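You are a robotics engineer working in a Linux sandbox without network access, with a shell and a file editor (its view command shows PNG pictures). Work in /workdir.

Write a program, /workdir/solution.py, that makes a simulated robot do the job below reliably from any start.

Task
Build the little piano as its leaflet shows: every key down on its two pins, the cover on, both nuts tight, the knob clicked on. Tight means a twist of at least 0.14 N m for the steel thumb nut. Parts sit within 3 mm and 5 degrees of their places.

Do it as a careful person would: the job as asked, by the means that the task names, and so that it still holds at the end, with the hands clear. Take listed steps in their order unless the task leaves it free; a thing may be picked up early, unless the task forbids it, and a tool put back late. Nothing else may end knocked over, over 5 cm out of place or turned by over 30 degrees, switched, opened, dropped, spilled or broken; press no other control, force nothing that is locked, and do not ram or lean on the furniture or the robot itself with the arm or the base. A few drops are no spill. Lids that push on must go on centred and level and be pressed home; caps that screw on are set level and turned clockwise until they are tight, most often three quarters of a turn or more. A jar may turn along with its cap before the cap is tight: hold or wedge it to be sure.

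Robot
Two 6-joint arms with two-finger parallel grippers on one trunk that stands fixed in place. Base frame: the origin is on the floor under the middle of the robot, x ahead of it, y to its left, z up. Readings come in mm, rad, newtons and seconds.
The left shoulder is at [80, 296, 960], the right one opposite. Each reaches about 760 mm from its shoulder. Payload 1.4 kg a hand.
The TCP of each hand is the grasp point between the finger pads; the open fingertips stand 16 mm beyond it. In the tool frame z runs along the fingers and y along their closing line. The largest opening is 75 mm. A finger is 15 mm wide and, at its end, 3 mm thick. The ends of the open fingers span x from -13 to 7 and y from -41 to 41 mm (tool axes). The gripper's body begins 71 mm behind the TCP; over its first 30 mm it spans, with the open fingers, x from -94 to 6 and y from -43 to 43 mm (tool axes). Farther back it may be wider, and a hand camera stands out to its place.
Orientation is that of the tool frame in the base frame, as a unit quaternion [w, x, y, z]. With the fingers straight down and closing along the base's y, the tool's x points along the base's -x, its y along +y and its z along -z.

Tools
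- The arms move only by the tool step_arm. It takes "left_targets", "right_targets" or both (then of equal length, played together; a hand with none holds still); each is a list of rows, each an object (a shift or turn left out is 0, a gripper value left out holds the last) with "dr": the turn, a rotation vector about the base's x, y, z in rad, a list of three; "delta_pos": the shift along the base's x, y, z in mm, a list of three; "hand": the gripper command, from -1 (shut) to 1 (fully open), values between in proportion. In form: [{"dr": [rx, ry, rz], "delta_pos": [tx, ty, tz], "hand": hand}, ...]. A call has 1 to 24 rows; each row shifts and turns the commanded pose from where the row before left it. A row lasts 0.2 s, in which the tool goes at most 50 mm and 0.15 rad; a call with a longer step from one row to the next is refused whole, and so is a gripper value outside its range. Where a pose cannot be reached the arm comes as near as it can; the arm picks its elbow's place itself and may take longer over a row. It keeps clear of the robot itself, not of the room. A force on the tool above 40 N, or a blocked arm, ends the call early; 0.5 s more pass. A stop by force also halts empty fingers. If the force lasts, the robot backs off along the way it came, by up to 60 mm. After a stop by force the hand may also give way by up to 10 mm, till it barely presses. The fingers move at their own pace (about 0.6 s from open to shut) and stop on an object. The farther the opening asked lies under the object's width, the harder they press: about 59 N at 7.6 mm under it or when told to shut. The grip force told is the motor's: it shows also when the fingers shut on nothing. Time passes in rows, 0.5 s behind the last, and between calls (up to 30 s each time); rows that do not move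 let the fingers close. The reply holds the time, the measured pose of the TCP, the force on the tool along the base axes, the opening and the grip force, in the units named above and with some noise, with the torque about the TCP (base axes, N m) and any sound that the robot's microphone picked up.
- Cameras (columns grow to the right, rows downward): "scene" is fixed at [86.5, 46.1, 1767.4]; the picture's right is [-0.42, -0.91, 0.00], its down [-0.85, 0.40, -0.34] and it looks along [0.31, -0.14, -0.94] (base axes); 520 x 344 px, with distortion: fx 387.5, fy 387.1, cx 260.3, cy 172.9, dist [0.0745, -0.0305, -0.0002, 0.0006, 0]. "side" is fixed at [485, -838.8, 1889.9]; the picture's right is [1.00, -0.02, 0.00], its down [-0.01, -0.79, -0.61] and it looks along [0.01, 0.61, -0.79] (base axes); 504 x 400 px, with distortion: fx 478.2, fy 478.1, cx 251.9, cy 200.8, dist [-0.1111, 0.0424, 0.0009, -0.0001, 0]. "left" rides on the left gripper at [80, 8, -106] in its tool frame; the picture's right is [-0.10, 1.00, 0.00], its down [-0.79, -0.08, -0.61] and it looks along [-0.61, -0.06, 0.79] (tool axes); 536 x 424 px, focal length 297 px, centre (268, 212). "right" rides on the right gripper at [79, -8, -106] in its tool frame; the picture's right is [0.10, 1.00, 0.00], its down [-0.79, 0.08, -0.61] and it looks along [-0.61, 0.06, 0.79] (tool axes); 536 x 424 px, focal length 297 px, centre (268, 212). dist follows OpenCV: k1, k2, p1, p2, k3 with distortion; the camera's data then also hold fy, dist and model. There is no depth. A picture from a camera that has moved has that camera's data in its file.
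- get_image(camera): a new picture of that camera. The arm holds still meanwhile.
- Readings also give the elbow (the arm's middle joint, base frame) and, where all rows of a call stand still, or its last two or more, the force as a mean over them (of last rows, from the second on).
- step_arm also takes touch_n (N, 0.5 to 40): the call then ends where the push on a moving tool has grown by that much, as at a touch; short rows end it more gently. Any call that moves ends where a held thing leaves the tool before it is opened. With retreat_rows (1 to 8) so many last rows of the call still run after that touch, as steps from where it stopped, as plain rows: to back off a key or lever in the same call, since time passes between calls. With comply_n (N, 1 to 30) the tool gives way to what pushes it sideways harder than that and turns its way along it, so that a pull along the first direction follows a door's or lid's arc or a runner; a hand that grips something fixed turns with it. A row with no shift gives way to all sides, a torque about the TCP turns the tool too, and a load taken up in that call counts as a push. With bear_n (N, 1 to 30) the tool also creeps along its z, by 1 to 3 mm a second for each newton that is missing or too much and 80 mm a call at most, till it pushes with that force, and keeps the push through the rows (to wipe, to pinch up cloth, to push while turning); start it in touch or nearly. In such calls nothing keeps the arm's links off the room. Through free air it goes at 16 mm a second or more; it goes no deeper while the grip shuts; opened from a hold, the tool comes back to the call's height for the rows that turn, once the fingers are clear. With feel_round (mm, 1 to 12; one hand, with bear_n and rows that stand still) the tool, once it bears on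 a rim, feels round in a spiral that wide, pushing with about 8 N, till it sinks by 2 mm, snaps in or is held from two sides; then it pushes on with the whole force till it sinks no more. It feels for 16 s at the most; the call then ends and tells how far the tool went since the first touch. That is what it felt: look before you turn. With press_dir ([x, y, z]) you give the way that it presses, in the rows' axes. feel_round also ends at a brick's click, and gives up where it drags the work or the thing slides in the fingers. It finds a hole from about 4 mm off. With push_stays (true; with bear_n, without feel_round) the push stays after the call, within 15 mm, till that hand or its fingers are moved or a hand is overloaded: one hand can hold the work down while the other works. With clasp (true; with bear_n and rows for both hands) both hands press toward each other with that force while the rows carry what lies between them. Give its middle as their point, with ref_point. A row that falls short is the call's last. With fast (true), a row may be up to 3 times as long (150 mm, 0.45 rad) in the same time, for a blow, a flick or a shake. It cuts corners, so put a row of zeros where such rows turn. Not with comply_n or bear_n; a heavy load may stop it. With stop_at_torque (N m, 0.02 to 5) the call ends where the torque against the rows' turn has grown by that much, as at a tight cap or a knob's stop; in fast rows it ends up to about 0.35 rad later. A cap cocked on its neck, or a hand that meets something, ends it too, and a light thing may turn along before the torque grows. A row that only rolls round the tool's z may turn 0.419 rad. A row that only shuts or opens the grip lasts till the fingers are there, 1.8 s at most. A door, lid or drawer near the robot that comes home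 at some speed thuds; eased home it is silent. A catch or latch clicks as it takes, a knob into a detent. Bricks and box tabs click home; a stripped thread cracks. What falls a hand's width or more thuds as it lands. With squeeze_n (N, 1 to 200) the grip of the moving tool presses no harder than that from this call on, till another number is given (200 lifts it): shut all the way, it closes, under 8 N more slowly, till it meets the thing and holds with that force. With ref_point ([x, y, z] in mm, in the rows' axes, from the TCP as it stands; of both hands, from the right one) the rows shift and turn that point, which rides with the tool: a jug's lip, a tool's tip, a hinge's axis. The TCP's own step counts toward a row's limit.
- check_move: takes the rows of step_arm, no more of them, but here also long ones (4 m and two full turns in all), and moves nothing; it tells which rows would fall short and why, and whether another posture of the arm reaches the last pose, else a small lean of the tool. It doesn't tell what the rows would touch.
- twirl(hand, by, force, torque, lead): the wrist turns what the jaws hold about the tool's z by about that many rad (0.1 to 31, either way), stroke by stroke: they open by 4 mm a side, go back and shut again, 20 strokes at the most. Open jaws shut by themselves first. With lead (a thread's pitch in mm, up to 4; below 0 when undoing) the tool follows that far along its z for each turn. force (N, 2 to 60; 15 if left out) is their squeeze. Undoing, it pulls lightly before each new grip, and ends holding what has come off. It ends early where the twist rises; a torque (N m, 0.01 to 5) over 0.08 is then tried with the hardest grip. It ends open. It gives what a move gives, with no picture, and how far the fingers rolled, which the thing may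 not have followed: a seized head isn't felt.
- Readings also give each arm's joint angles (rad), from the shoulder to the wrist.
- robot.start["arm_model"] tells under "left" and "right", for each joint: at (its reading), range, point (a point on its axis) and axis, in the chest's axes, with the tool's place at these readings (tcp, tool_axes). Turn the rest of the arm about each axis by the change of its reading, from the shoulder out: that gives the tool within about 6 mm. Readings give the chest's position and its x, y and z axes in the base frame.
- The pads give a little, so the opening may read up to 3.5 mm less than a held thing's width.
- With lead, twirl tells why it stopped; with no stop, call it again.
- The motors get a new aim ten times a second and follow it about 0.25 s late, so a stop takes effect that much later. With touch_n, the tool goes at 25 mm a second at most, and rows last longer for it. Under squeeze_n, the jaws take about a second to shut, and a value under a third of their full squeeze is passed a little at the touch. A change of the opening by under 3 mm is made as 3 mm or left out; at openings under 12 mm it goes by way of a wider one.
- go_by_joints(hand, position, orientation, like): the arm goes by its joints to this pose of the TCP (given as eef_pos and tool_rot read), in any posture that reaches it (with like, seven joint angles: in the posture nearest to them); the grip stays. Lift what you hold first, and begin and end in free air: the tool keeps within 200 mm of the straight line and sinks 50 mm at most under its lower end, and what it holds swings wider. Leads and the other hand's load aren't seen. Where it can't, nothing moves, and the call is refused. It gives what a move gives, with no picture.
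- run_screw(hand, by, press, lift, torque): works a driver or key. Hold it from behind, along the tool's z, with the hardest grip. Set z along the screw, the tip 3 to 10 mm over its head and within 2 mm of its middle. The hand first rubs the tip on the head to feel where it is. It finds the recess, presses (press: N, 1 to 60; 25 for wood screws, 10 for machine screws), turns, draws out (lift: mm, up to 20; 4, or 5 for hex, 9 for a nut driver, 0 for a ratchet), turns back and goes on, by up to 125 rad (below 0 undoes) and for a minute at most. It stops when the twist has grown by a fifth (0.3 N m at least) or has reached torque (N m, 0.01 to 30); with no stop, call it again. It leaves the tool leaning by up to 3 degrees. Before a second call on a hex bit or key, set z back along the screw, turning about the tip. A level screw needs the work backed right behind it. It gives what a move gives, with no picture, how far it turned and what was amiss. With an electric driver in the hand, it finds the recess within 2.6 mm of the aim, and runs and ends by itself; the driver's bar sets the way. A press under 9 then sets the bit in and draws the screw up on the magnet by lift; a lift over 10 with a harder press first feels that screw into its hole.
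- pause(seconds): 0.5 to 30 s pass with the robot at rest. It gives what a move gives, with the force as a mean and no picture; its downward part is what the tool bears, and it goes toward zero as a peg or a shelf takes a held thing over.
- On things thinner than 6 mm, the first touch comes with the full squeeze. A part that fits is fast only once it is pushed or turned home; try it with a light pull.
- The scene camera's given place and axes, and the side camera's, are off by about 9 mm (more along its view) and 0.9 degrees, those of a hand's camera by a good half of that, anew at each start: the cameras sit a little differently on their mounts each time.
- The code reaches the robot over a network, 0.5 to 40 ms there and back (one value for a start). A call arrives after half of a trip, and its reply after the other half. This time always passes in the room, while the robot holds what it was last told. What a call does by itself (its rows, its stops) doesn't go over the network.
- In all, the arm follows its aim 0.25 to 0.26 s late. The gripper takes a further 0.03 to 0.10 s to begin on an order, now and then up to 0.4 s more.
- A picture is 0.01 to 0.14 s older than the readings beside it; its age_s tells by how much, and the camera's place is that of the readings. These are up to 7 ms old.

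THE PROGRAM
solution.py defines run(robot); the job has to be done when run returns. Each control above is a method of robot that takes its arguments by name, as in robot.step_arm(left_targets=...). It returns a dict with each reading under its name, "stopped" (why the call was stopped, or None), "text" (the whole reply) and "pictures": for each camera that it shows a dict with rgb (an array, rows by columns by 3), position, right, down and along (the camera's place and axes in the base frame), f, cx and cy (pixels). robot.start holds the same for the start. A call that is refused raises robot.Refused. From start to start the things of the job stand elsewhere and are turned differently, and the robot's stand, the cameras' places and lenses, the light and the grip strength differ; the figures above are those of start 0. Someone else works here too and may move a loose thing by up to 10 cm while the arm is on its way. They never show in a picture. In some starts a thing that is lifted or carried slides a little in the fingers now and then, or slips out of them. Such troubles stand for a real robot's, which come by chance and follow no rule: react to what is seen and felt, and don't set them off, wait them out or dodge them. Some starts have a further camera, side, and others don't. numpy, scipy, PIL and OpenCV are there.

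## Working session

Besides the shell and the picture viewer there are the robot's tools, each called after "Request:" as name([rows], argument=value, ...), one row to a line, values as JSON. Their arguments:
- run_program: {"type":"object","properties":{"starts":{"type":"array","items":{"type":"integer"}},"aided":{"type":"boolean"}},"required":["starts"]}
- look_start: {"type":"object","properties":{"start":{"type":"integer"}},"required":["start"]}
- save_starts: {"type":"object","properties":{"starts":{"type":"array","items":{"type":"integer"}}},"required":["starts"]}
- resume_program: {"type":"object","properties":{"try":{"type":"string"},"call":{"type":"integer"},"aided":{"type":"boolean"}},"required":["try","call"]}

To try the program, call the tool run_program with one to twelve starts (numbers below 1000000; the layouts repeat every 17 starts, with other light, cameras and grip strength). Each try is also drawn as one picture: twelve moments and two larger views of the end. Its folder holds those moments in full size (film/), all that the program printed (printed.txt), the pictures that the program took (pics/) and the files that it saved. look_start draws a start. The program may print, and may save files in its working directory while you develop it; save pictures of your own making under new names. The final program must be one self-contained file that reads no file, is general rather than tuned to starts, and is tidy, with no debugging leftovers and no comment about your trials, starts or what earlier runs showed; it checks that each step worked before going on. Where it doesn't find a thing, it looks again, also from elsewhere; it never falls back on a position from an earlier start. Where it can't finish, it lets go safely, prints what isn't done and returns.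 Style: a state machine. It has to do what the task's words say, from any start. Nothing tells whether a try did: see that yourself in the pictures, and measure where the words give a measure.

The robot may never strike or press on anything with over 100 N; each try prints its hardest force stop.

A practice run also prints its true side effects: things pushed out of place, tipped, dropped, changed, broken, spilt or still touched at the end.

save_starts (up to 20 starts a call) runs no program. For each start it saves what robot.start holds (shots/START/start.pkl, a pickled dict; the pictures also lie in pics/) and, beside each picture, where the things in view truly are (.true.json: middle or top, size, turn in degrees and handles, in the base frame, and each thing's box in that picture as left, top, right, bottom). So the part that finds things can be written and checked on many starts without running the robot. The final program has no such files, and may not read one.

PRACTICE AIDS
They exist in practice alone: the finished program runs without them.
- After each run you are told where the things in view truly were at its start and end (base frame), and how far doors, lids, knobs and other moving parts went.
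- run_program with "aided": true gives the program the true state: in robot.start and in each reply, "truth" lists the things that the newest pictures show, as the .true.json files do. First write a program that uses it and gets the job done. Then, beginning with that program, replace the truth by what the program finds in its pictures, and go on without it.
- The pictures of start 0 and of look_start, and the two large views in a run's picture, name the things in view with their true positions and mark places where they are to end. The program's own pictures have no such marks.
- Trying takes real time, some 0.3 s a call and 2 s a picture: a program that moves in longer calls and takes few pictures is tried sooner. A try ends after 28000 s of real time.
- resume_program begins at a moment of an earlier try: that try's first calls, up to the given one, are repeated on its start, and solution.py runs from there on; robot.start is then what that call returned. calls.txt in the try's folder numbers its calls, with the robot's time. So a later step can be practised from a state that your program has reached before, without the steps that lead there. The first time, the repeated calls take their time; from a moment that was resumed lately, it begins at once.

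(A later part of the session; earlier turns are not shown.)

Request:
run_program(starts=[51,52,53,54,55,56,57,58,59,60,61,62])

```text
start 51: the program ran to its end; ended at 4410 s after 1437 calls; force stops 0; side effects: none; picture: runs/021_start51/film.png
truly, at the start (base frame, mm): red piano case middle [548.0, 106.0, 766.0], turned -46.0 degrees; white piano key middle [655.0, -247.0, 746.0], turned -32.0 degrees; white piano key middle [362.0, 8.0, 746.0], turned -46.0 degrees; white piano key middle [450.0, -24.0, 746.0], turned -43.0 degrees; white piano key middle [273.0, 53.0, 746.0], turned -48.0 degrees; white piano key middle [632.0, -36.0, 746.0], turned 126.0 degrees; white piano key middle [766.0, -120.0, 746.0], turned -74.0 degrees; white piano key middle [322.0, 30.0, 746.0], turned -52.0 degrees; white piano key middle [388.0, -32.0, 746.0], turned -45.0 degrees; black piano key middle [469.0, 240.0, 750.0], turned -44.0 degrees; black piano key middle [239.0, 271.0, 750.0], turned -55.0 degrees; black piano key middle [197.0, 113.0, 750.0], turned 42.0 degrees; black piano key middle [333.0, 317.0, 750.0], turned 157.0 degrees; black piano key middle [498.0, -52.0, 750.0], turned -75.0 degrees; grey key cover middle [621.0, -140.0, 747.0], turned 48.0 degrees; steel thumb nut middle [521.0, -104.0, 747.0], turned -130.0 degrees
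truly, at the end (base frame, mm): red piano case middle [548.0, 106.0, 766.0], turned -46.0 degrees; white piano key middle [545.0, 108.0, 760.0], turned -46.0 degrees; white piano key middle [516.0, 139.0, 760.0], turned -47.0 degrees; white piano key middle [527.0, -8.0, 756.0], turned 116.0 degrees; white piano key middle [501.0, 154.0, 760.0], turned -47.0 degrees; white piano key middle [560.0, 93.0, 760.0], turned -46.0 degrees; white piano key middle [574.0, 77.0, 760.0], turned -46.0 degrees; white piano key middle [530.0, 124.0, 760.0], turned -47.0 degrees; white piano key middle [388.0, -32.0, 746.0], turned -45.0 degrees; black piano key middle [469.0, 240.0, 750.0], turned -44.0 degrees; black piano key middle [239.0, 271.0, 750.0], turned -55.0 degrees; black piano key middle [197.0, 113.0, 750.0], turned 42.0 degrees; black piano key middle [333.0, 317.0, 750.0], turned 157.0 degrees; black piano key middle [498.0, -52.0, 750.0], turned -75.0 degrees; grey key cover middle [621.0, -140.0, 747.0], turned 48.0 degrees; steel thumb nut middle [521.0, -104.0, 747.0], turned -130.0 degrees
Stopped because no white key E/B was found. Not done: white key E/B, top white key, black key, black key, black key, black key, black key, cover, nut, nut, knob
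[1437 3818s] END count 6 troubles 11

start 52: the program ran to its end; ended at 10 s after 4 calls; force stops 0; side effects: none; picture: runs/021_start52/film.png
truly, at the start (base frame, mm): red piano case middle [508.0, -52.0, 766.0], turned -89.0 degrees; white piano key middle [400.0, -234.0, 746.0], turned 98.0 degrees; white piano key middle [362.0, 50.0, 746.0], turned -91.0 degrees; white piano key middle [331.0, -349.0, 746.0], turned -136.0 degrees; white piano key middle [350.0, 143.0, 746.0], turned -93.0 degrees; white piano key middle [361.0, -101.0, 746.0], turned -89.0 degrees; white piano key middle [278.0, -217.0, 746.0], turned -165.0 degrees; white piano key middle [362.0, 100.0, 746.0], turned -88.0 degrees; white piano key middle [358.0, -9.0, 746.0], turned -82.0 degrees; black piano key middle [552.0, 212.0, 750.0], turned -170.0 degrees; black piano key middle [618.0, 152.0, 750.0], turned 175.0 degrees; black piano key middle [464.0, 224.0, 750.0], turned 12.0 degrees; black piano key middle [496.0, 313.0, 750.0], turned 93.0 degrees; black piano key middle [349.0, 213.0, 750.0], turned -25.0 degrees; grey key cover middle [575.0, -309.0, 747.0], turned -54.0 degrees; steel thumb nut middle [273.0, 79.0, 747.0], turned -94.0 degrees
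truly, at the end (base frame, mm): red piano case middle [508.0, -52.0, 766.0], turned -89.0 degrees; white piano key middle [400.0, -234.0, 746.0], turned 98.0 degrees; white piano key middle [362.0, 50.0, 746.0], turned -91.0 degrees; white piano key middle [331.0, -349.0, 746.0], turned -136.0 degrees; white piano key middle [350.0, 143.0, 746.0], turned -93.0 degrees; white piano key middle [361.0, -101.0, 746.0], turned -89.0 degrees; white piano key middle [278.0, -217.0, 746.0], turned -165.0 degrees; white piano key middle [362.0, 100.0, 746.0], turned -88.0 degrees; white piano key middle [358.0, -9.0, 746.0], turned -82.0 degrees; black piano key middle [552.0, 212.0, 750.0], turned -170.0 degrees; black piano key middle [618.0, 152.0, 750.0], turned 175.0 degrees; black piano key middle [464.0, 224.0, 750.0], turned 12.0 degrees; black piano key middle [496.0, 313.0, 750.0], turned 93.0 degrees; black piano key middle [349.0, 213.0, 750.0], turned -25.0 degrees; grey key cover middle [575.0, -309.0, 747.0], turned -54.0 degrees; steel thumb nut middle [273.0, 79.0, 747.0], turned -94.0 degrees
Stopped because the case and its leaflet are not in sight. Not done: white key C/F, white key D/G/A, white key E/B, white key C/F, white key D/G/A, white key D/G/A, white key E/B, top white key, black key, black key, black key, black key, black key, cover, nut, nut, knob
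[4 9s] END count 0 troubles 1

start 53: the program ran to its end; ended at 2279 s after 1531 calls; force stops 0; side effects: none; picture: runs/021_start53/film.png
truly, at the start (base frame, mm): red piano case middle [463.0, -182.0, 766.0], turned -83.0 degrees; white piano key middle [241.0, -312.0, 746.0], turned -90.0 degrees; white piano key middle [281.0, -156.0, 746.0], turned -87.0 degrees; white piano key middle [266.0, -544.0, 746.0], turned 7.0 degrees; white piano key middle [284.0, -48.0, 746.0], turned -103.0 degrees; white piano key middle [231.0, -264.0, 746.0], turned -80.0 degrees; white piano key middle [352.0, -406.0, 746.0], turned 168.0 degrees; white piano key middle [264.0, -105.0, 746.0], turned -83.0 degrees; white piano key middle [259.0, -203.0, 746.0], turned -87.0 degrees; black piano key middle [171.0, -150.0, 750.0], turned 3.0 degrees; black piano key middle [616.0, -10.0, 750.0], turned 121.0 degrees; black piano key middle [403.0, 15.0, 750.0], turned -168.0 degrees; black piano key middle [375.0, 122.0, 750.0], turned -66.0 degrees; black piano key middle [292.0, 4.0, 750.0], turned -92.0 degrees; grey key cover middle [501.0, -443.0, 747.0], turned -81.0 degrees; steel thumb nut middle [197.0, -513.0, 747.0], turned 158.0 degrees
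truly, at the end (base frame, mm): red piano case middle [409.0, -202.0, 766.0], turned -85.0 degrees; white piano key middle [408.0, -197.0, 760.0], turned -87.0 degrees; white piano key middle [412.0, -239.0, 760.0], turned -87.0 degrees; white piano key middle [414.0, -260.0, 760.0], turned -86.0 degrees; white piano key middle [403.0, -135.0, 760.0], turned -86.0 degrees; white piano key middle [410.0, -218.0, 760.0], turned -86.0 degrees; white piano key middle [405.0, -156.0, 760.0], turned -86.0 degrees; white piano key middle [407.0, -176.0, 760.0], turned -87.0 degrees; white piano key middle [416.0, -281.0, 760.0], turned -86.0 degrees; black piano key middle [432.0, -249.0, 764.0], turned -86.0 degrees; black piano key middle [430.0, -228.0, 764.0], turned -87.0 degrees; black piano key middle [428.0, -207.0, 764.0], turned -86.0 degrees; black piano key middle [422.0, -144.0, 764.0], turned -87.0 degrees; black piano key middle [424.0, -165.0, 764.0], turned -87.0 degrees; grey key cover middle [452.0, -204.0, 774.0], turned -85.0 degrees; steel thumb nut middle [443.0, -110.0, 788.0], turned -131.0 degrees
[1531 3138s] END count 17 troubles 0

start 54: the program ran to its end; ended at 2211 s after 1366 calls; force stops 0; side effects: none; picture: runs/021_start54/film.png
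truly, at the start (base frame, mm): red piano case middle [564.0, 114.0, 766.0], turned -44.0 degrees; white piano key middle [473.0, -27.0, 746.0], turned -43.0 degrees; white piano key middle [412.0, 59.0, 746.0], turned -47.0 degrees; white piano key middle [631.0, -148.0, 746.0], turned -119.0 degrees; white piano key middle [329.0, 128.0, 746.0], turned -65.0 degrees; white piano key middle [434.0, 6.0, 746.0], turned -51.0 degrees; white piano key middle [507.0, -97.0, 746.0], turned -47.0 degrees; white piano key middle [376.0, 85.0, 746.0], turned -42.0 degrees; white piano key middle [349.0, -40.0, 746.0], turned 42.0 degrees; black piano key middle [346.0, 388.0, 750.0], turned -34.0 degrees; black piano key middle [385.0, 244.0, 750.0], turned 153.0 degrees; black piano key middle [482.0, 291.0, 750.0], turned -165.0 degrees; black piano key middle [480.0, 396.0, 750.0], turned -47.0 degrees; black piano key middle [427.0, 197.0, 750.0], turned -74.0 degrees; grey key cover middle [726.0, -30.0, 747.0], turned 52.0 degrees; steel thumb nut middle [601.0, -206.0, 747.0], turned 161.0 degrees
truly, at the end (base frame, mm): red piano case middle [389.0, 71.0, 766.0], turned -88.0 degrees; white piano key middle [389.0, 74.0, 760.0], turned -87.0 degrees; white piano key middle [387.0, 116.0, 760.0], turned -87.0 degrees; white piano key middle [391.0, 12.0, 760.0], turned -87.0 degrees; white piano key middle [387.0, 137.0, 760.0], turned -88.0 degrees; white piano key middle [390.0, 32.0, 760.0], turned -87.0 degrees; white piano key middle [389.0, 54.0, 760.0], turned -87.0 degrees; white piano key middle [388.0, 95.0, 760.0], turned -86.0 degrees; white piano key middle [392.0, -10.0, 760.0], turned -87.0 degrees; black piano key middle [408.0, 44.0, 764.0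], turned -87.0 degrees; black piano key middle [409.0, 23.0, 764.0], turned -87.0 degrees; black piano key middle [408.0, 65.0, 764.0], turned -87.0 degrees; black piano key middle [406.0, 127.0, 764.0], turned -86.0 degrees; black piano key middle [406.0, 106.0, 764.0], turned -86.0 degrees; grey key cover middle [432.0, 66.0, 774.0], turned -88.0 degrees; steel thumb nut middle [428.0, 162.0, 788.0], turned -63.0 degrees
[1366 3393s] END count 17 troubles 0

start 55: the program ran to its end; ended at 3869 s after 1552 calls; force stops 0; side effects: pb leaflet was pushed out of place; picture: runs/021_start55/film.png
truly, at the start (base frame, mm): red piano case middle [519.0, 86.0, 766.0], turned -49.0 degrees; white piano key middle [476.0, -126.0, 746.0], turned -40.0 degrees; white piano key middle [374.0, 8.0, 746.0], turned -45.0 degrees; white piano key middle [661.0, -2.0, 746.0], turned -37.0 degrees; white piano key middle [249.0, 80.0, 746.0], turned -37.0 degrees; white piano key middle [446.0, -59.0, 746.0], turned -51.0 degrees; white piano key middle [557.0, -170.0, 746.0], turned 134.0 degrees; white piano key middle [310.0, 48.0, 746.0], turned -61.0 degrees; white piano key middle [391.0, -38.0, 746.0], turned -47.0 degrees; black piano key middle [393.0, 180.0, 750.0], turned -39.0 degrees; black piano key middle [360.0, 229.0, 750.0], turned -28.0 degrees; black piano key middle [507.0, 294.0, 750.0], turned -61.0 degrees; black piano key middle [350.0, 343.0, 750.0], turned 90.0 degrees; black piano key middle [245.0, 223.0, 750.0], turned -101.0 degrees; grey key cover middle [716.0, -219.0, 747.0], turned 176.0 degrees; steel thumb nut middle [724.0, -38.0, 747.0], turned 152.0 degrees
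truly, at the end (base frame, mm): red piano case middle [378.0, 185.0, 766.0], turned -34.0 degrees; white piano key middle [476.0, -126.0, 746.0], turned -40.0 degrees; white piano key middle [374.0, 8.0, 746.0], turned -45.0 degrees; white piano key middle [661.0, -2.0, 746.0], turned -37.0 degrees; white piano key middle [249.0, 80.0, 746.0], turned -37.0 degrees; white piano key middle [446.0, -59.0, 746.0], turned -51.0 degrees; white piano key middle [557.0, -170.0, 746.0], turned 134.0 degrees; white piano key middle [310.0, 48.0, 746.0], turned -61.0 degrees; white piano key middle [391.0, -38.0, 746.0], turned -47.0 degrees; black piano key middle [547.0, 225.0, 750.0], turned -148.0 degrees; black piano key middle [232.0, 120.0, 750.0], turned -39.0 degrees; black piano key middle [507.0, 294.0, 750.0], turned -61.0 degrees; black piano key middle [350.0, 343.0, 750.0], turned 90.0 degrees; black piano key middle [309.0, 8.0, 750.0], turned 128.0 degrees; grey key cover middle [408.0, 216.0, 774.0], turned -34.0 degrees; steel thumb nut middle [703.0, -51.0, 750.0], turned 112.0 degrees
Stopped because no nut was found. Not done: nut, knob
[1552 2932s] END count 15 troubles 11

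start 56: the program ran to its end; ended at 1495 s after 781 calls; force stops 0; side effects: none; picture: runs/021_start56/film.png
truly, at the start (base frame, mm): red piano case middle [534.0, 134.0, 766.0], turned -55.0 degrees; white piano key middle [422.0, -64.0, 746.0], turned -47.0 degrees; white piano key middle [304.0, 94.0, 746.0], turned 136.0 degrees; white piano key middle [508.0, -136.0, 746.0], turned -60.0 degrees; white piano key middle [256.0, 115.0, 746.0], turned -43.0 degrees; white piano key middle [419.0, -6.0, 746.0], turned -41.0 degrees; white piano key middle [630.0, -152.0, 746.0], turned -75.0 degrees; white piano key middle [270.0, -28.0, 746.0], turned 43.0 degrees; white piano key middle [359.0, 32.0, 746.0], turned -59.0 degrees; black piano key middle [376.0, 356.0, 750.0], turned 28.0 degrees; black piano key middle [354.0, 307.0, 750.0], turned 49.0 degrees; black piano key middle [204.0, 210.0, 750.0], turned 120.0 degrees; black piano key middle [396.0, 258.0, 750.0], turned -47.0 degrees; black piano key middle [275.0, 210.0, 750.0], turned -30.0 degrees; grey key cover middle [725.0, 33.0, 747.0], turned 54.0 degrees; steel thumb nut middle [455.0, -98.0, 747.0], turned 32.0 degrees
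truly, at the end (base frame, mm): red piano case middle [396.0, 250.0, 766.0], turned -54.0 degrees; white piano key middle [422.0, -64.0, 746.0], turned -47.0 degrees; white piano key middle [304.0, 94.0, 746.0], turned 136.0 degrees; white piano key middle [508.0, -136.0, 746.0], turned -60.0 degrees; white piano key middle [256.0, 115.0, 746.0], turned -43.0 degrees; white piano key middle [419.0, -6.0, 746.0], turned -41.0 degrees; white piano key middle [630.0, -152.0, 746.0], turned -75.0 degrees; white piano key middle [270.0, -28.0, 746.0], turned 43.0 degrees; white piano key middle [359.0, 32.0, 746.0], turned -59.0 degrees; black piano key middle [500.0, -23.0, 750.0], turned 27.0 degrees; black piano key middle [358.0, 75.0, 750.0], turned 118.0 degrees; black piano key middle [204.0, 210.0, 750.0], turned 120.0 degrees; black piano key middle [357.0, -31.0, 750.0], turned 159.0 degrees; black piano key middle [275.0, 210.0, 750.0], turned -30.0 degrees; grey key cover middle [434.0, 270.0, 774.0], turned -55.0 degrees; steel thumb nut middle [378.0, 347.0, 788.0], turned 155.0 degrees
[781 1524s] END count 17 troubles 0

start 57: the program ran to its end; ended at 1512 s after 1132 calls; force stops 0; side effects: none; picture: runs/021_start57/film.png
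truly, at the start (base frame, mm): red piano case middle [559.0, -14.0, 766.0], turned -47.0 degrees; white piano key middle [656.0, -147.0, 746.0], turned -65.0 degrees; white piano key middle [449.0, -121.0, 746.0], turned -47.0 degrees; white piano key middle [574.0, -272.0, 746.0], turned -46.0 degrees; white piano key middle [329.0, -37.0, 746.0], turned -41.0 degrees; white piano key middle [468.0, -168.0, 746.0], turned -46.0 degrees; white piano key middle [523.0, -252.0, 746.0], turned 134.0 degrees; white piano key middle [371.0, -53.0, 746.0], turned -42.0 degrees; white piano key middle [519.0, -185.0, 746.0], turned 131.0 degrees; black piano key middle [441.0, 87.0, 750.0], turned -42.0 degrees; black piano key middle [453.0, 172.0, 750.0], turned 158.0 degrees; black piano key middle [324.0, 184.0, 750.0], turned 50.0 degrees; black piano key middle [430.0, 229.0, 750.0], turned -42.0 degrees; black piano key middle [305.0, 22.0, 750.0], turned -80.0 degrees; grey key cover middle [770.0, -165.0, 747.0], turned -132.0 degrees; steel thumb nut middle [616.0, -325.0, 747.0], turned 86.0 degrees
truly, at the end (base frame, mm): red piano case middle [559.0, -14.0, 766.0], turned -47.0 degrees; white piano key middle [455.0, -182.0, 746.0], turned -20.0 degrees; white piano key middle [544.0, 146.0, 746.0], turned -115.0 degrees; white piano key middle [361.0, -16.0, 746.0], turned -88.0 degrees; white piano key middle [323.0, 94.0, 746.0], turned -116.0 degrees; white piano key middle [342.0, 131.0, 746.0], turned -122.0 degrees; white piano key middle [491.0, -216.0, 746.0], turned 158.0 degrees; white piano key middle [397.0, -106.0, 746.0], turned -35.0 degrees; white piano key middle [298.0, -82.0, 746.0], turned 31.0 degrees; black piano key middle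 [441.0, 87.0, 750.0], turned -42.0 degrees; black piano key middle [453.0, 172.0, 750.0], turned 158.0 degrees; black piano key middle [324.0, 184.0, 750.0], turned 50.0 degrees; black piano key middle [430.0, 229.0, 750.0], turned -42.0 degrees; black piano key middle [305.0, 22.0, 750.0], turned -80.0 degrees; grey key cover middle [598.0, -227.0, 747.0], turned -130.0 degrees; steel thumb nut middle [616.0, -325.0, 747.0], turned 86.0 degrees
Stopped because no move brings the cover to its seat. Not done: cover, nut, nut, knob
[1132 1325s] END count 13 troubles 11

start 58: the program ran to its end; ended at 2666 s after 1712 calls; force stops 0; side effects: none; picture: runs/021_start58/film.png
truly, at the start (base frame, mm): red piano case middle [530.0, 151.0, 766.0], turned -45.0 degrees; white piano key middle [674.0, -197.0, 746.0], turned -135.0 degrees; white piano key middle [430.0, 331.0, 746.0], turned 125.0 degrees; white piano key middle [548.0, -110.0, 746.0], turned -54.0 degrees; white piano key middle [330.0, 187.0, 746.0], turned -48.0 degrees; white piano key middle [497.0, -31.0, 746.0], turned 16.0 degrees; white piano key middle [673.0, 87.0, 746.0], turned -48.0 degrees; white piano key middle [340.0, 128.0, 746.0], turned -46.0 degrees; white piano key middle [405.0, 65.0, 746.0], turned 112.0 degrees; black piano key middle [473.0, 297.0, 750.0], turned -57.0 degrees; black piano key middle [394.0, 460.0, 750.0], turned 138.0 degrees; black piano key middle [418.0, 392.0, 750.0], turned -37.0 degrees; black piano key middle [264.0, 275.0, 750.0], turned 156.0 degrees; black piano key middle [264.0, 177.0, 750.0], turned -46.0 degrees; grey key cover middle [746.0, -83.0, 747.0], turned 105.0 degrees; steel thumb nut middle [583.0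, -10.0, 747.0], turned 117.0 degrees
truly, at the end (base frame, mm): red piano case middle [375.0, 191.0, 766.0], turned -74.0 degrees; white piano key middle [374.0, 194.0, 760.0], turned -74.0 degrees; white piano key middle [362.0, 234.0, 760.0], turned -75.0 degrees; white piano key middle [391.0, 132.0, 760.0], turned -73.0 degrees; white piano key middle [356.0, 255.0, 760.0], turned -75.0 degrees; white piano key middle [379.0, 173.0, 760.0], turned -74.0 degrees; white piano key middle [385.0, 153.0, 760.0], turned -73.0 degrees; white piano key middle [368.0, 214.0, 760.0], turned -75.0 degrees; white piano key middle [397.0, 112.0, 760.0], turned -73.0 degrees; black piano key middle [383.0, 229.0, 764.0], turned -74.0 degrees; black piano key middle [400.0, 168.0, 764.0], turned -73.0 degrees; black piano key middle [377.0, 249.0, 764.0], turned -75.0 degrees; black piano key middle [394.0, 189.0, 764.0], turned -74.0 degrees; black piano key middle [406.0, 148.0, 764.0], turned -72.0 degrees; grey key cover middle [418.0, 196.0, 774.0], turned -74.0 degrees; steel thumb nut middle [391.0, 288.0, 788.0], turned -120.0 degrees
[1712 3689s] END count 17 troubles 0

start 59: the program ran to its end; ended at 2678 s after 1710 calls; force stops 0; side effects: none; picture: runs/021_start59/film.png
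truly, at the start (base frame, mm): red piano case middle [524.0, -9.0, 766.0], turned 135.0 degrees; white piano key middle [361.0, -181.0, 746.0], turned -135.0 degrees; white piano key middle [308.0, -29.0, 746.0], turned -38.0 degrees; white piano key middle [505.0, -230.0, 746.0], turned 156.0 degrees; white piano key middle [237.0, 35.0, 746.0], turned -46.0 degrees; white piano key middle [597.0, -258.0, 746.0], turned -38.0 degrees; white piano key middle [457.0, -156.0, 746.0], turned -41.0 degrees; white piano key middle [275.0, 7.0, 746.0], turned -49.0 degrees; white piano key middle [383.0, -94.0, 746.0], turned 5.0 degrees; black piano key middle [347.0, 119.0, 750.0], turned -48.0 degrees; black piano key middle [533.0, 152.0, 750.0], turned 82.0 degrees; black piano key middle [299.0, 239.0, 750.0], turned -32.0 degrees; black piano key middle [375.0, 325.0, 750.0], turned -104.0 degrees; black piano key middle [202.0, 193.0, 750.0], turned 24.0 degrees; grey key cover middle [681.0, -270.0, 747.0], turned -135.0 degrees; steel thumb nut middle [673.0, -188.0, 747.0], turned 0.0 degrees
truly, at the end (base frame, mm): red piano case middle [446.0, -30.0, 766.0], turned 120.0 degrees; white piano key middle [481.0, -87.0, 760.0], turned 119.0 degrees; white piano key middle [470.0, -69.0, 760.0], turned 120.0 degrees; white piano key middle [460.0, -51.0, 760.0], turned 120.0 degrees; white piano key middle [449.0, -33.0, 760.0], turned 120.0 degrees; white piano key middle [428.0, 3.0, 760.0], turned 119.0 degrees; white piano key middle [439.0, -15.0, 760.0], turned 119.0 degrees; white piano key middle [418.0, 22.0, 760.0], turned 119.0 degrees; white piano key middle [407.0, 40.0, 760.0], turned 119.0 degrees; black piano key middle [459.0, -87.0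, 764.0], turned 118.0 degrees; black piano key middle [449.0, -69.0, 764.0], turned 119.0 degrees; black piano key middle [428.0, -33.0, 764.0], turned 119.0 degrees; black piano key middle [417.0, -15.0, 764.0], turned 118.0 degrees; black piano key middle [407.0, 3.0, 764.0], turned 118.0 degrees; grey key cover middle [406.0, -45.0, 774.0], turned 120.0 degrees; steel thumb nut middle [358.0, 38.0, 788.0], turned 172.0 degrees
Stopped because the knob is out of reach. Not done: knob
[1710 3640s] END count 16 troubles 11

start 60: the program ran to its end; ended at 2714 s after 1679 calls; force stops 0; side effects: none; picture: runs/021_start60/film.png
truly, at the start (base frame, mm): red piano case middle [602.0, 109.0, 766.0], turned -138.0 degrees; white piano key middle [437.0, -43.0, 746.0], turned -39.0 degrees; white piano key middle [421.0, 243.0, 746.0], turned 29.0 degrees; white piano key middle [698.0, -148.0, 746.0], turned -31.0 degrees; white piano key middle [277.0, 142.0, 746.0], turned -57.0 degrees; white piano key middle [494.0, 177.0, 746.0], turned -41.0 degrees; white piano key middle [694.0, 40.0, 746.0], turned 140.0 degrees; white piano key middle [371.0, 86.0, 746.0], turned -45.0 degrees; white piano key middle [402.0, 8.0, 746.0], turned -35.0 degrees; black piano key middle [392.0, 350.0, 750.0], turned 132.0 degrees; black piano key middle [412.0, 475.0, 750.0], turned -129.0 degrees; black piano key middle [315.0, 419.0, 750.0], turned 148.0 degrees; black piano key middle [308.0, 278.0, 750.0], turned -132.0 degrees; black piano key middle [219.0, 234.0, 750.0], turned -67.0 degrees; grey key cover middle [721.0, -24.0, 747.0], turned 49.0 degrees; steel thumb nut middle [439.0, -117.0, 747.0], turned 95.0 degrees
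truly, at the end (base frame, mm): red piano case middle [426.0, 71.0, 766.0], turned -109.0 degrees; white piano key middle [427.0, 76.0, 760.0], turned -111.0 degrees; white piano key middle [414.0, 36.0, 760.0], turned -111.0 degrees; white piano key middle [407.0, 16.0, 760.0], turned -110.0 degrees; white piano key middle [447.0, 135.0, 760.0], turned -110.0 degrees; white piano key middle [440.0, 116.0, 760.0], turned -110.0 degrees; white piano key middle [420.0, 56.0, 760.0], turned -111.0 degrees; white piano key middle [434.0, 96.0, 760.0], turned -111.0 degrees; white piano key middle [399.0, -4.0, 760.0], turned -110.0 degrees; black piano key middle [441.0, 60.0, 764.0], turned -111.0 degrees; black piano key middle [461.0, 119.0, 764.0], turned -110.0 degrees; black piano key middle [434.0, 40.0, 764.0], turned -111.0 degrees; black piano key middle [455.0, 99.0, 764.0], turned -111.0 degrees; black piano key middle [428.0, 20.0, 764.0], turned -111.0 degrees; grey key cover middle [464.0, 52.0, 774.0], turned -109.0 degrees; steel thumb nut middle [433.0, -40.0, 788.0], turned 129.0 degrees
[1679 3584s] END count 17 troubles 0

start 61: the program ran to its end; ended at 644 s after 389 calls; force stops 0; side effects: none; picture: runs/021_start61/film.png
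truly, at the start (base frame, mm): red piano case middle [592.0, -64.0, 766.0], turned -37.0 degrees; white piano key middle [504.0, -222.0, 746.0], turned -41.0 degrees; white piano key middle [402.0, -99.0, 746.0], turned -44.0 degrees; white piano key middle [766.0, -248.0, 746.0], turned -47.0 degrees; white piano key middle [332.0, -20.0, 746.0], turned -46.0 degrees; white piano key middle [466.0, -161.0, 746.0], turned -47.0 degrees; white piano key middle [564.0, -270.0, 746.0], turned -35.0 degrees; white piano key middle [373.0, -50.0, 746.0], turned -53.0 degrees; white piano key middle [402.0, -154.0, 746.0], turned -46.0 degrees; black piano key middle [661.0, 58.0, 750.0], turned -134.0 degrees; black piano key middle [323.0, 119.0, 750.0], turned -56.0 degrees; black piano key middle [480.0, 178.0, 750.0], turned 135.0 degrees; black piano key middle [449.0, 251.0, 750.0], turned -18.0 degrees; black piano key middle [476.0, 54.0, 750.0], turned 151.0 degrees; grey key cover middle [712.0, -217.0, 747.0], turned 45.0 degrees; steel thumb nut middle [677.0, -329.0, 747.0], turned 123.0 degrees
truly, at the end (base frame, mm): red piano case middle [592.0, -64.0, 766.0], turned -37.0 degrees; white piano key middle [538.0, -25.0, 760.0], turned -36.0 degrees; white piano key middle [622.0, -88.0, 760.0], turned -37.0 degrees; white piano key middle [766.0, -248.0, 746.0], turned -47.0 degrees; white piano key middle [588.0, -62.0, 760.0], turned -37.0 degrees; white piano key middle [555.0, -37.0, 760.0], turned -37.0 degrees; white piano key middle [605.0, -75.0, 760.0], turned -37.0 degrees; white piano key middle [571.0, -49.0, 760.0], turned -37.0 degrees; white piano key middle [402.0, -154.0, 746.0], turned -46.0 degrees; black piano key middle [661.0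, 58.0, 750.0], turned -134.0 degrees; black piano key middle [323.0, 119.0, 750.0], turned -56.0 degrees; black piano key middle [480.0, 178.0, 750.0], turned 135.0 degrees; black piano key middle [449.0, 251.0, 750.0], turned -18.0 degrees; black piano key middle [476.0, 54.0, 750.0], turned 151.0 degrees; grey key cover middle [712.0, -217.0, 747.0], turned 45.0 degrees; steel thumb nut middle [677.0, -329.0, 747.0], turned 123.0 degrees
Stopped because the white key E/B is out of reach. Not done: white key E/B, top white key, black key, black key, black key, black key, black key, cover, nut, nut, knob
[389 688s] END count 6 troubles 11

start 62: the program ran to its end; ended at 1430 s after 683 calls; force stops 0; side effects: none; picture: runs/021_start62/film.png
truly, at the start (base frame, mm): red piano case middle [485.0, 98.0, 766.0], turned -45.0 degrees; white piano key middle [421.0, -105.0, 746.0], turned -63.0 degrees; white piano key middle [313.0, 29.0, 746.0], turned -45.0 degrees; white piano key middle [494.0, -136.0, 746.0], turned -48.0 degrees; white piano key middle [243.0, 95.0, 746.0], turned 141.0 degrees; white piano key middle [402.0, -28.0, 746.0], turned -39.0 degrees; white piano key middle [595.0, -163.0, 746.0], turned -129.0 degrees; white piano key middle [300.0, 73.0, 746.0], turned -48.0 degrees; white piano key middle [340.0, -14.0, 746.0], turned -53.0 degrees; black piano key middle [347.0, 259.0, 750.0], turned -48.0 degrees; black piano key middle [475.0, 409.0, 750.0], turned -59.0 degrees; black piano key middle [403.0, 353.0, 750.0], turned 23.0 degrees; black piano key middle [514.0, 265.0, 750.0], turned 25.0 degrees; black piano key middle [188.0, 205.0, 750.0], turned -120.0 degrees; grey key cover middle [733.0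, -59.0, 747.0], turned -63.0 degrees; steel thumb nut middle [639.0, -134.0, 747.0], turned -38.0 degrees
truly, at the end (base frame, mm): red piano case middle [344.0, 232.0, 766.0], turned -45.0 degrees; white piano key middle [421.0, -105.0, 746.0], turned -63.0 degrees; white piano key middle [313.0, 29.0, 746.0], turned -45.0 degrees; white piano key middle [494.0, -136.0, 746.0], turned -48.0 degrees; white piano key middle [243.0, 95.0, 746.0], turned 141.0 degrees; white piano key middle [402.0, -28.0, 746.0], turned -39.0 degrees; white piano key middle [595.0, -163.0, 746.0], turned -129.0 degrees; white piano key middle [300.0, 73.0, 746.0], turned -48.0 degrees; white piano key middle [340.0, -14.0, 746.0], turned -53.0 degrees; black piano key middle [449.0, 270.0, 750.0], turned -122.0 degrees; black piano key middle [475.0, 409.0, 750.0], turned -59.0 degrees; black piano key middle [403.0, 353.0, 750.0], turned 23.0 degrees; black piano key middle [514.0, 265.0, 750.0], turned 25.0 degrees; black piano key middle [188.0, 205.0, 750.0], turned -120.0 degrees; grey key cover middle [380.0, 257.0, 774.0], turned -45.0 degrees; steel thumb nut middle [311.0, 325.0, 788.0], turned -37.0 degrees
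Stopped because the nut does not get tight on the cover. Not done: nut, nut, knob
[683 1293s] END count 14 troubles 1
```

```bash
cd /workdir && cp -r src src021
cat nt.sh; for s in 53 54 58 60; do echo == $s; grep -c . runs/021_start$s/notes.txt; grep -E "TROUBLE|wrench|screw|snap|measure|FERRY|FETCH|MOVE_CASE|STRAIGHT|stopped" runs/021_start$s/notes.txt | cut -c1-200; done
```

```text
cat runs/$1*/notes.txt | sed 's/ [0-9]*s\]/]/; s/  */ /g; s/\[ /[/g; s/ \]/]/g' | cut -c1-${2:-120}; echo
== 53
281
[189 442s] FERRY white key E/B [ 255. -105.] -83 R at [  3. -40.  18.] yaw 90 tilt 15 [269. -80.]
[272 521s] FERRY white key C/F [ 231. -313.] -90 R at [ -3. -40.  18.] yaw 90 tilt 15 [ 324. -324.]
[368 611s] TROUBLE MOUNT 4 the grip on the white key D/G/A is 0 mm wide
[371 613s] TROUBLE MOUNT 4 the white key D/G/A is not where it was
[379 632s] FERRY white key D/G/A [ 221. -264.] -81 R at [  0. -40.  18.] yaw 90 tilt 15 [ 302. -319.]
[460 714s] FERRY white key D/G/A [263. -71.] -102 R at [  0. -82.  18.] yaw 90 tilt 15 [275. -95.]
[544 801s] FERRY white key E/B [ 254. -544.] 7 R at [  3. -40.  19.] yaw -90 tilt 12 [ 284. -487.]
[638 898s] FERRY top white key [ 250. -202.] -87 R at [  0. -40.  18.] yaw 90 tilt 15 [ 272. -176.]
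[805 1086s] FERRY black key [395.  14.] -169 L at [  0. -40.  20.] yaw 90 tilt 12 [314. -43.]
[898 1195s] FERRY black key [608. -12.] 120 R at [ 0. 15. 18.] yaw -90 tilt 35 [357.   3.]
[983 1313s] FETCH black key [ 162. -149.] 2 R at [  6. -64.  21.] yaw 89 tilt 35 [-2. 45.  0.]
[1001 1333s] TROUBLE SURVEY 12 the right arm was stopped on its way
[1002 1334s] TROUBLE CHOOSE 12 no black key was found
[1008 1346s] FERRY black key [ 174. -129.] 8 R at [  5. -44.  23.] yaw 84 tilt 36 [317. -40.]
[1095 1450s] MOVE_CASE [ 454. -183.] -84 to [ 394. -203.] -84 R at [97. 86. 43.] yaw 90 tilt 12
[1204 1774s]   measure 1.29
[1247 1890s]   stopped: step_arm stopped in row 13 (right hand): the torque grew by the amount asked; the commanded pose is now the measured one
[1262 1956s]   wrench 0.16 idle 0.04 [-0.02, 0.05, 0.1, 0.11, 0.16, 0.16, 0.06, 0.1, 0.16, 0.2, 0.18, 0.23, 0.1, 0.07] 
[1332 2421s]   stopped: step_arm stopped in row 17 (right hand): the torque grew by the amount asked; the commanded pose is now the measured one
[1347 2484s]   wrench 0.25 idle 0.04 [-0.02, 0.05, 0.12, 0.14, 0.16, 0.17, 0.23, 0.25, 0.27, 0.2, 0.25, 0.28, 0.3, 0.3] 
[1349 2490s]   screw True 
[1351 2492s]   measure 2.72
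[1461 2985s]   stopped: step_arm stopped in row 21 (right hand): the torque grew by the amount asked; the commanded pose is now the measured one
[1475 3034s]   wrench 0.25 idle 0.02 [-0.05, -0.05, 0.09, 0.13, 0.16, 0.16, 0.21, 0.28, 0.2, 0.18, 0.18, 0.22, 0.28, 0.31] 
[1477 3040s]   screw True 
[1479 3042s]   measure 1.04
[1526 3127s]   snap True snap
== 54
236
[213 489s] TROUBLE MOUNT 2 the grip on the white key E/B is 0 mm wide
[216 492s] TROUBLE MOUNT 2 the white key E/B is not where it was
[658 1038s] MOVE_CASE [569. 105.] -45 to [389.  65.] -90 L at [-104.   84.   43.] yaw 90 tilt 24
[787 1431s] FERRY cover [728. -45.] 51 R at [-101.    0.   20.] yaw -0 tilt 45 [413. 311.]
[883 1597s]   measure 0.73
[884 1598s] FERRY nut [ 600. -218.] 0 R at [-4. -1. 18.] yaw 9 tilt 30 [286. 122.]
[1046 2190s]   stopped: step_arm stopped in row 22 (left hand): the torque grew by the amount asked; the commanded pose is now the measured one
[1061 2260s]   wrench 0.24 idle 0.01 [-0.03, 0.07, 0.14, 0.1, 0.18, 0.21, 0.21, 0.2, 0.23, 0.23, 0.22, 0.28, 0.24, 0.25] 
[1063 2267s]   screw True 
[1065 2270s]   measure 1.42
[1066 2271s] FETCH nut [ 725. -164.] 0 R at [ 4.  8. 21.] yaw 102 tilt 51 [-75. -27.   0.]
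[1098 2324s] FETCH nut [ 717. -168.] 0 R at [ 5.  8. 23.] yaw 81 tilt 51 [-75. -27.   0.]
[1127 2368s] FERRY nut [ 648. -178.] 0 R at [-4. -1. 18.] yaw 12 tilt 30 [ 465. -121.]
[1294 3225s]   stopped: step_arm stopped in row 3 (right hand): the torque grew by the amount asked; the commanded pose is now the measured one
[1309 3290s]   wrench 0.26 idle 0.03 [-0.08, 0.07, 0.11, 0.12, 0.17, 0.16, 0.22, 0.28, 0.22, 0.24, 0.19, 0.24, 0.36, 0.27] 
[1311 3296s]   screw True 
[1313 3298s]   measure 1.01
[1362 3388s]   snap True snap
== 58
300
[283 582s] FERRY white key C/F [ 667. -198.] -136 R at [ -0. -47.  20.] yaw 86 tilt 37 [436. -57.]
[423 735s] FERRY white key D/G/A [667.  85.] -48 R at [  0. -99.  17.] yaw 90 tilt 48 [456. -22.]
[467 776s] TROUBLE MOUNT 5 the white key D/G/A is not where it was
[571 909s] FERRY top white key [398.  63.] 112 L at [ -0. -40.  19.] yaw -90 tilt 12 [356.  44.]
[966 1564s] FERRY black key [257. 176.] -47 L at [  0. -38.  19.] yaw 90 tilt 0 [291. 178.]
[1053 1675s] MOVE_CASE [523. 149.] -45 to [363. 189.] -75 L at [-104.   86.   43.] yaw 90 tilt 12
[1082 1877s] FETCH cover [738. -86.] 105 R at [70.  4. 20.] yaw -171 tilt 57 [-80.   0.   0.]
[1130 1931s] FERRY nut [576. -12.] 0 R at [-4. -2. 18.] yaw 29 tilt 30 [375.  11.]
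[1166 1969s] FETCH cover [723. -84.] 110 R at [  5. -19.  20.] yaw -2 tilt 57 [-80.   0.   0.]
[1171 1976s] TROUBLE FETCH 13 the cover is not where it was
[1185 2001s] FETCH cover [724. -85.] 110 R at [ 45. -20.  20.] yaw -178 tilt 57 [-75. -27.   0.]
[1220 2044s] FERRY cover [ 666. -110.] 127 L at [101.  -0.  20.] yaw 180 tilt 45 [510. 209.]
[1323 2202s]   measure 1.05
[1445 2897s]   stopped: step_arm stopped in row 17 (left hand): the torque grew by the amount asked; the commanded pose is now the measured one
[1459 2950s]   wrench 0.25 idle 0.03 [0.0, -0.03, 0.05, 0.16, 0.12, 0.16, 0.17, 0.19, 0.26, 0.21, 0.23, 0.3, 0.26, 0.29] 
[1461 2956s]   screw True 
[1463 2958s]   measure 2.68
[1464 2959s] FERRY nut [ 568. -237.] 0 R at [-2. -0. 18.] yaw 7 tilt 15 [369.   2.]
[1630 3485s]   stopped: step_arm stopped in row 22 (left hand): the torque grew by the amount asked; the commanded pose is now the measured one
[1643 3532s]   wrench 0.13 idle 0.02 [-0.06, -0.06, -0.04, 0.05, 0.13, 0.13, 0.11, 0.16, 0.14, 0.14, 0.16, 0.07, 0.07, 0.07] 
[1649 3555s]   stopped: step_arm stopped in row 5 (left hand): the torque grew by the amount asked; the commanded pose is now the measured one
[1659 3594s]   wrench 0.25 idle 0.02 [-0.02, 0.04, -0.07, -0.06, -0.05, 0.08, 0.16, 0.2, 0.19, 0.23, 0.29, 0.24, 0.28] 
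[1661 3600s]   screw True 
[1663 3602s]   measure 1.26
[1708 3683s]   snap True snap
== 60
278
[104 376s] FERRY white key C/F [277. 140.] -58 L at [ -3. -42.  18.] yaw 90 tilt 0 [279. 148.]
[342 625s] FERRY white key D/G/A [694.  40.] 140 R at [-0. 19. 17.] yaw -90 tilt 48 [354.  46.]
[428 717s] FERRY white key D/G/A [419. 241.] 30 L at [  0. -40.  19.] yaw -90 tilt 12 [441. 251.]
[515 820s] FERRY white key E/B [ 699. -148.] -31 R at [ -0. -99.  17.] yaw 90 tilt 48 [495. -85.]
[520 829s] TROUBLE FERRY 6 the white key E/B is not where it was
[526 840s] FERRY white key E/B [ 698. -149.] -31 R at [  0. -48.  20.] yaw 96 tilt 47 [378. 120.]
[720 1106s] FERRY black key [306. 275.] -132 L at [  0. -40.  20.] yaw 90 tilt 12 [319. 227.]
[802 1212s] FERRY black key [389. 347.] 132 L at [  0. -36.  20.] yaw -90 tilt 12 [378. 342.]
[903 1354s] FERRY black key [312. 416.] 149 L at [  0. -36.  20.] yaw -90 tilt 12 [326. 382.]
[996 1493s] FERRY black key [217. 230.] -67 L at [  0. -36.  19.] yaw 90 tilt 15 [311. 238.]
[1014 1514s]   stopped: step_arm stopped in row 18 (left hand): the held thing left the tool; the commanded pose is now the measured one
[1015 1515s] TROUBLE FERRY 12 the black key slipped out of the fingers
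[1063 1596s] MOVE_CASE [601. 107.] -138 to [421.  67.] -108 L at [97. 84. 43.] yaw 90 tilt 24
[1094 1819s] FERRY cover [720. -25.] 49 R at [-101.    0.   20.] yaw 0 tilt 45 [315. 307.]
[1099 1827s] TROUBLE FERRY 13 the cover is not where it was
[1157 1943s] FERRY cover [720. -25.] 49 R at [-101.    0.   20.] yaw -0 tilt 45 [342. 307.]
[1177 1966s]   stopped: step_arm stopped in row 4 (right hand): the held thing left the tool; the commanded pose is now the measured one
[1178 1967s] TROUBLE FERRY 13 the cover slipped out of the fingers
[1189 1987s] FERRY cover [709. -28.] 49 R at [-68.  -0.  20.] yaw -0 tilt 45 [276. 251.]
[1296 2167s]   measure 1.03
[1297 2168s] FERRY nut [ 511. -201.] 0 R at [ 0.  0. 17.] yaw 92 tilt 0 [286.  66.]
[1389 2381s]   stopped: step_arm stopped in row 16 (left hand): the torque grew by the amount asked; the commanded pose is now the measured one
[1407 2465s]   wrench 0.15 idle 0.03 [0.04, 0.03, 0.05, 0.11, 0.14, 0.15, 0.14, 0.17, 0.22, 0.1, 0.18, 0.16, 0.13, 0.1] 
[1477 2853s]   stopped: step_arm stopped in row 6 (left hand): the torque grew by the amount asked; the commanded pose is now the measured one
[1486 2883s]   wrench 0.25 idle 0.04 [-0.04, -0.01, -0.02, -0.02, 0.05, 0.04, 0.12, 0.23, 0.19, 0.21, 0.33, 0.25, 0.27] 
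[1488 2888s]   screw True 
[1490 2890s]   measure 0.61
[1607 3409s]   stopped: step_arm stopped in row 12 (right hand): the torque grew by the amount asked; the commanded pose is now the measured one
[1623 3468s]   wrench 0.26 idle 0.04 [0.08, 0.13, 0.19, 0.12, 0.2, 0.17, 0.18, 0.28, 0.23, 0.24, 0.15, 0.28, 0.33, 0.29] 
[1625 3477s]   screw True 
[1627 3480s]   measure 0.2
[1674 3576s]   snap True snap
```

View /workdir/runs/021_start54/film.png

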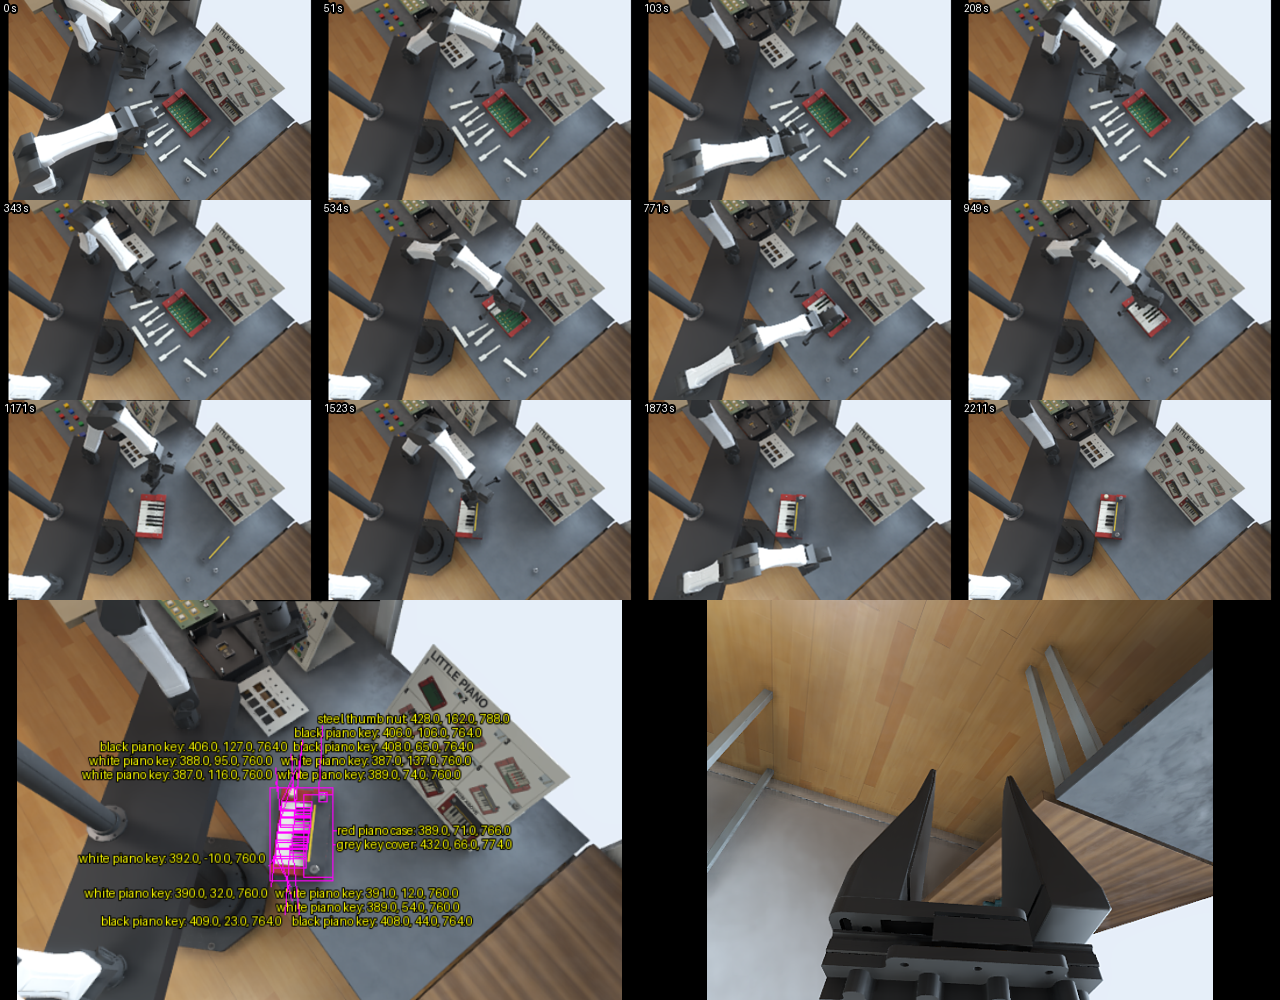

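```bash
cd /workdir && for s in 51 61 ; do echo == $s; grep -E "TROUBLE|wrench|screw|snap|measure|FERRY|FETCH|MOVE_CASE|STRAIGHT|stopped|survey|calib|laid|pushed" runs/021_start$s/notes.txt | cut -c1-170 | head -50; done; cat runs/021_start52/notes.txt; ls runs/021_start52 runs/021_start52/pics
```

```text
== 51
[22 39s] calibrated True left [-0.1 -0.3  0.4 -1.3  2.6 -0.1]
[43 83s] calibrated True right [-0.1 -0.2  0.6  3.7 -0.  -3.2]
[142 517s] survey False ['black key'] 17
[349 736s] FERRY white key D/G/A [624. -23.] 127 R at [  0. -37.  19.] yaw -90 tilt 35 [352.  76.]
[382 766s]   laid
[434 832s] FERRY white key D/G/A [ 759. -107.] -74 R at [ -0. -90.  19.] yaw 90 tilt 45 [366.  54.]
[480 877s]   laid
[550 948s]   stopped: step_arm stopped in row 12 (right hand): the held thing left the tool; the commanded pose is now the measured one
[551 949s] TROUBLE SET_DOWN 6 the white key E/B slipped out of the fingers
[655 1306s] survey False ['white key E/B'] 16
[656 1307s] TROUBLE CHOOSE 6 no white key E/B was found
[699 1451s] TROUBLE SURVEY 6 the right arm was stopped on its way
[700 1452s] TROUBLE CHOOSE 6 no white key E/B was found
[802 1784s] survey False ['white key E/B'] 16
[803 1785s] TROUBLE CHOOSE 6 no white key E/B was found
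[920 2154s] survey False ['white key E/B'] 16
[921 2156s] TROUBLE CHOOSE 6 no white key E/B was found
[1031 2528s] survey False ['white key E/B'] 16
[1032 2529s] TROUBLE CHOOSE 6 no white key E/B was found
[1139 2885s] survey False ['white key E/B'] 16
[1140 2887s] TROUBLE CHOOSE 6 no white key E/B was found
[1243 3199s] survey False ['white key E/B'] 16
[1244 3201s] TROUBLE CHOOSE 6 no white key E/B was found
[1342 3508s] survey False ['white key E/B'] 16
[1343 3510s] TROUBLE CHOOSE 6 no white key E/B was found
[1434 3811s] survey False ['white key E/B'] 16
[1435 3813s] TROUBLE CHOOSE 6 no white key E/B was found
== 61
[23 48s] calibrated True right [0.  0.1 0.5 1.2 3.2 0.4]
[44 92s] calibrated True left [-0.7 -0.3  0.2  1.6  3.7 -1.6]
[76 336s] survey True [] 17
[377 674s] TROUBLE CHOOSE 6 the white key E/B is out of reach
[377 674s] survey True [] 17
[378 675s] TROUBLE CHOOSE 6 the white key E/B is out of reach
[378 675s] survey True [] 17
[379 676s] TROUBLE CHOOSE 6 the white key E/B is out of reach
[379 676s] survey True [] 17
[380 677s] TROUBLE CHOOSE 6 the white key E/B is out of reach
[380 677s] survey True [] 17
[381 678s] TROUBLE CHOOSE 6 the white key E/B is out of reach
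[381 678s] survey True [] 17
[382 679s] TROUBLE CHOOSE 6 the white key E/B is out of reach
[382 679s] survey True [] 17
[383 680s] TROUBLE CHOOSE 6 the white key E/B is out of reach
[383 680s] survey True [] 17
[384 681s] TROUBLE CHOOSE 6 the white key E/B is out of reach
[384 681s] survey True [] 17
[385 682s] TROUBLE CHOOSE 6 the white key E/B is out of reach
[385 682s] survey True [] 17
[386 683s] TROUBLE CHOOSE 6 the white key E/B is out of reach
[386 683s] survey True [] 17
[387 684s] TROUBLE CHOOSE 6 the white key E/B is out of reach
[4 9s] TROUBLE ORIENT 0 the case and its leaflet are not in sight
[4 9s] END count 0 troubles 1runs/021_start52:
calls.txt
film
film.png
log.pkl
notes.txt
pics
printed.txt
solution.py

runs/021_start52/pics:
000_left.json
000_left.png
000_right.json
000_right.png
000_scene.json
000_scene.png
000_side.json
000_side.png
004_scene.json
004_scene.png
005_side.json
005_side.png
```

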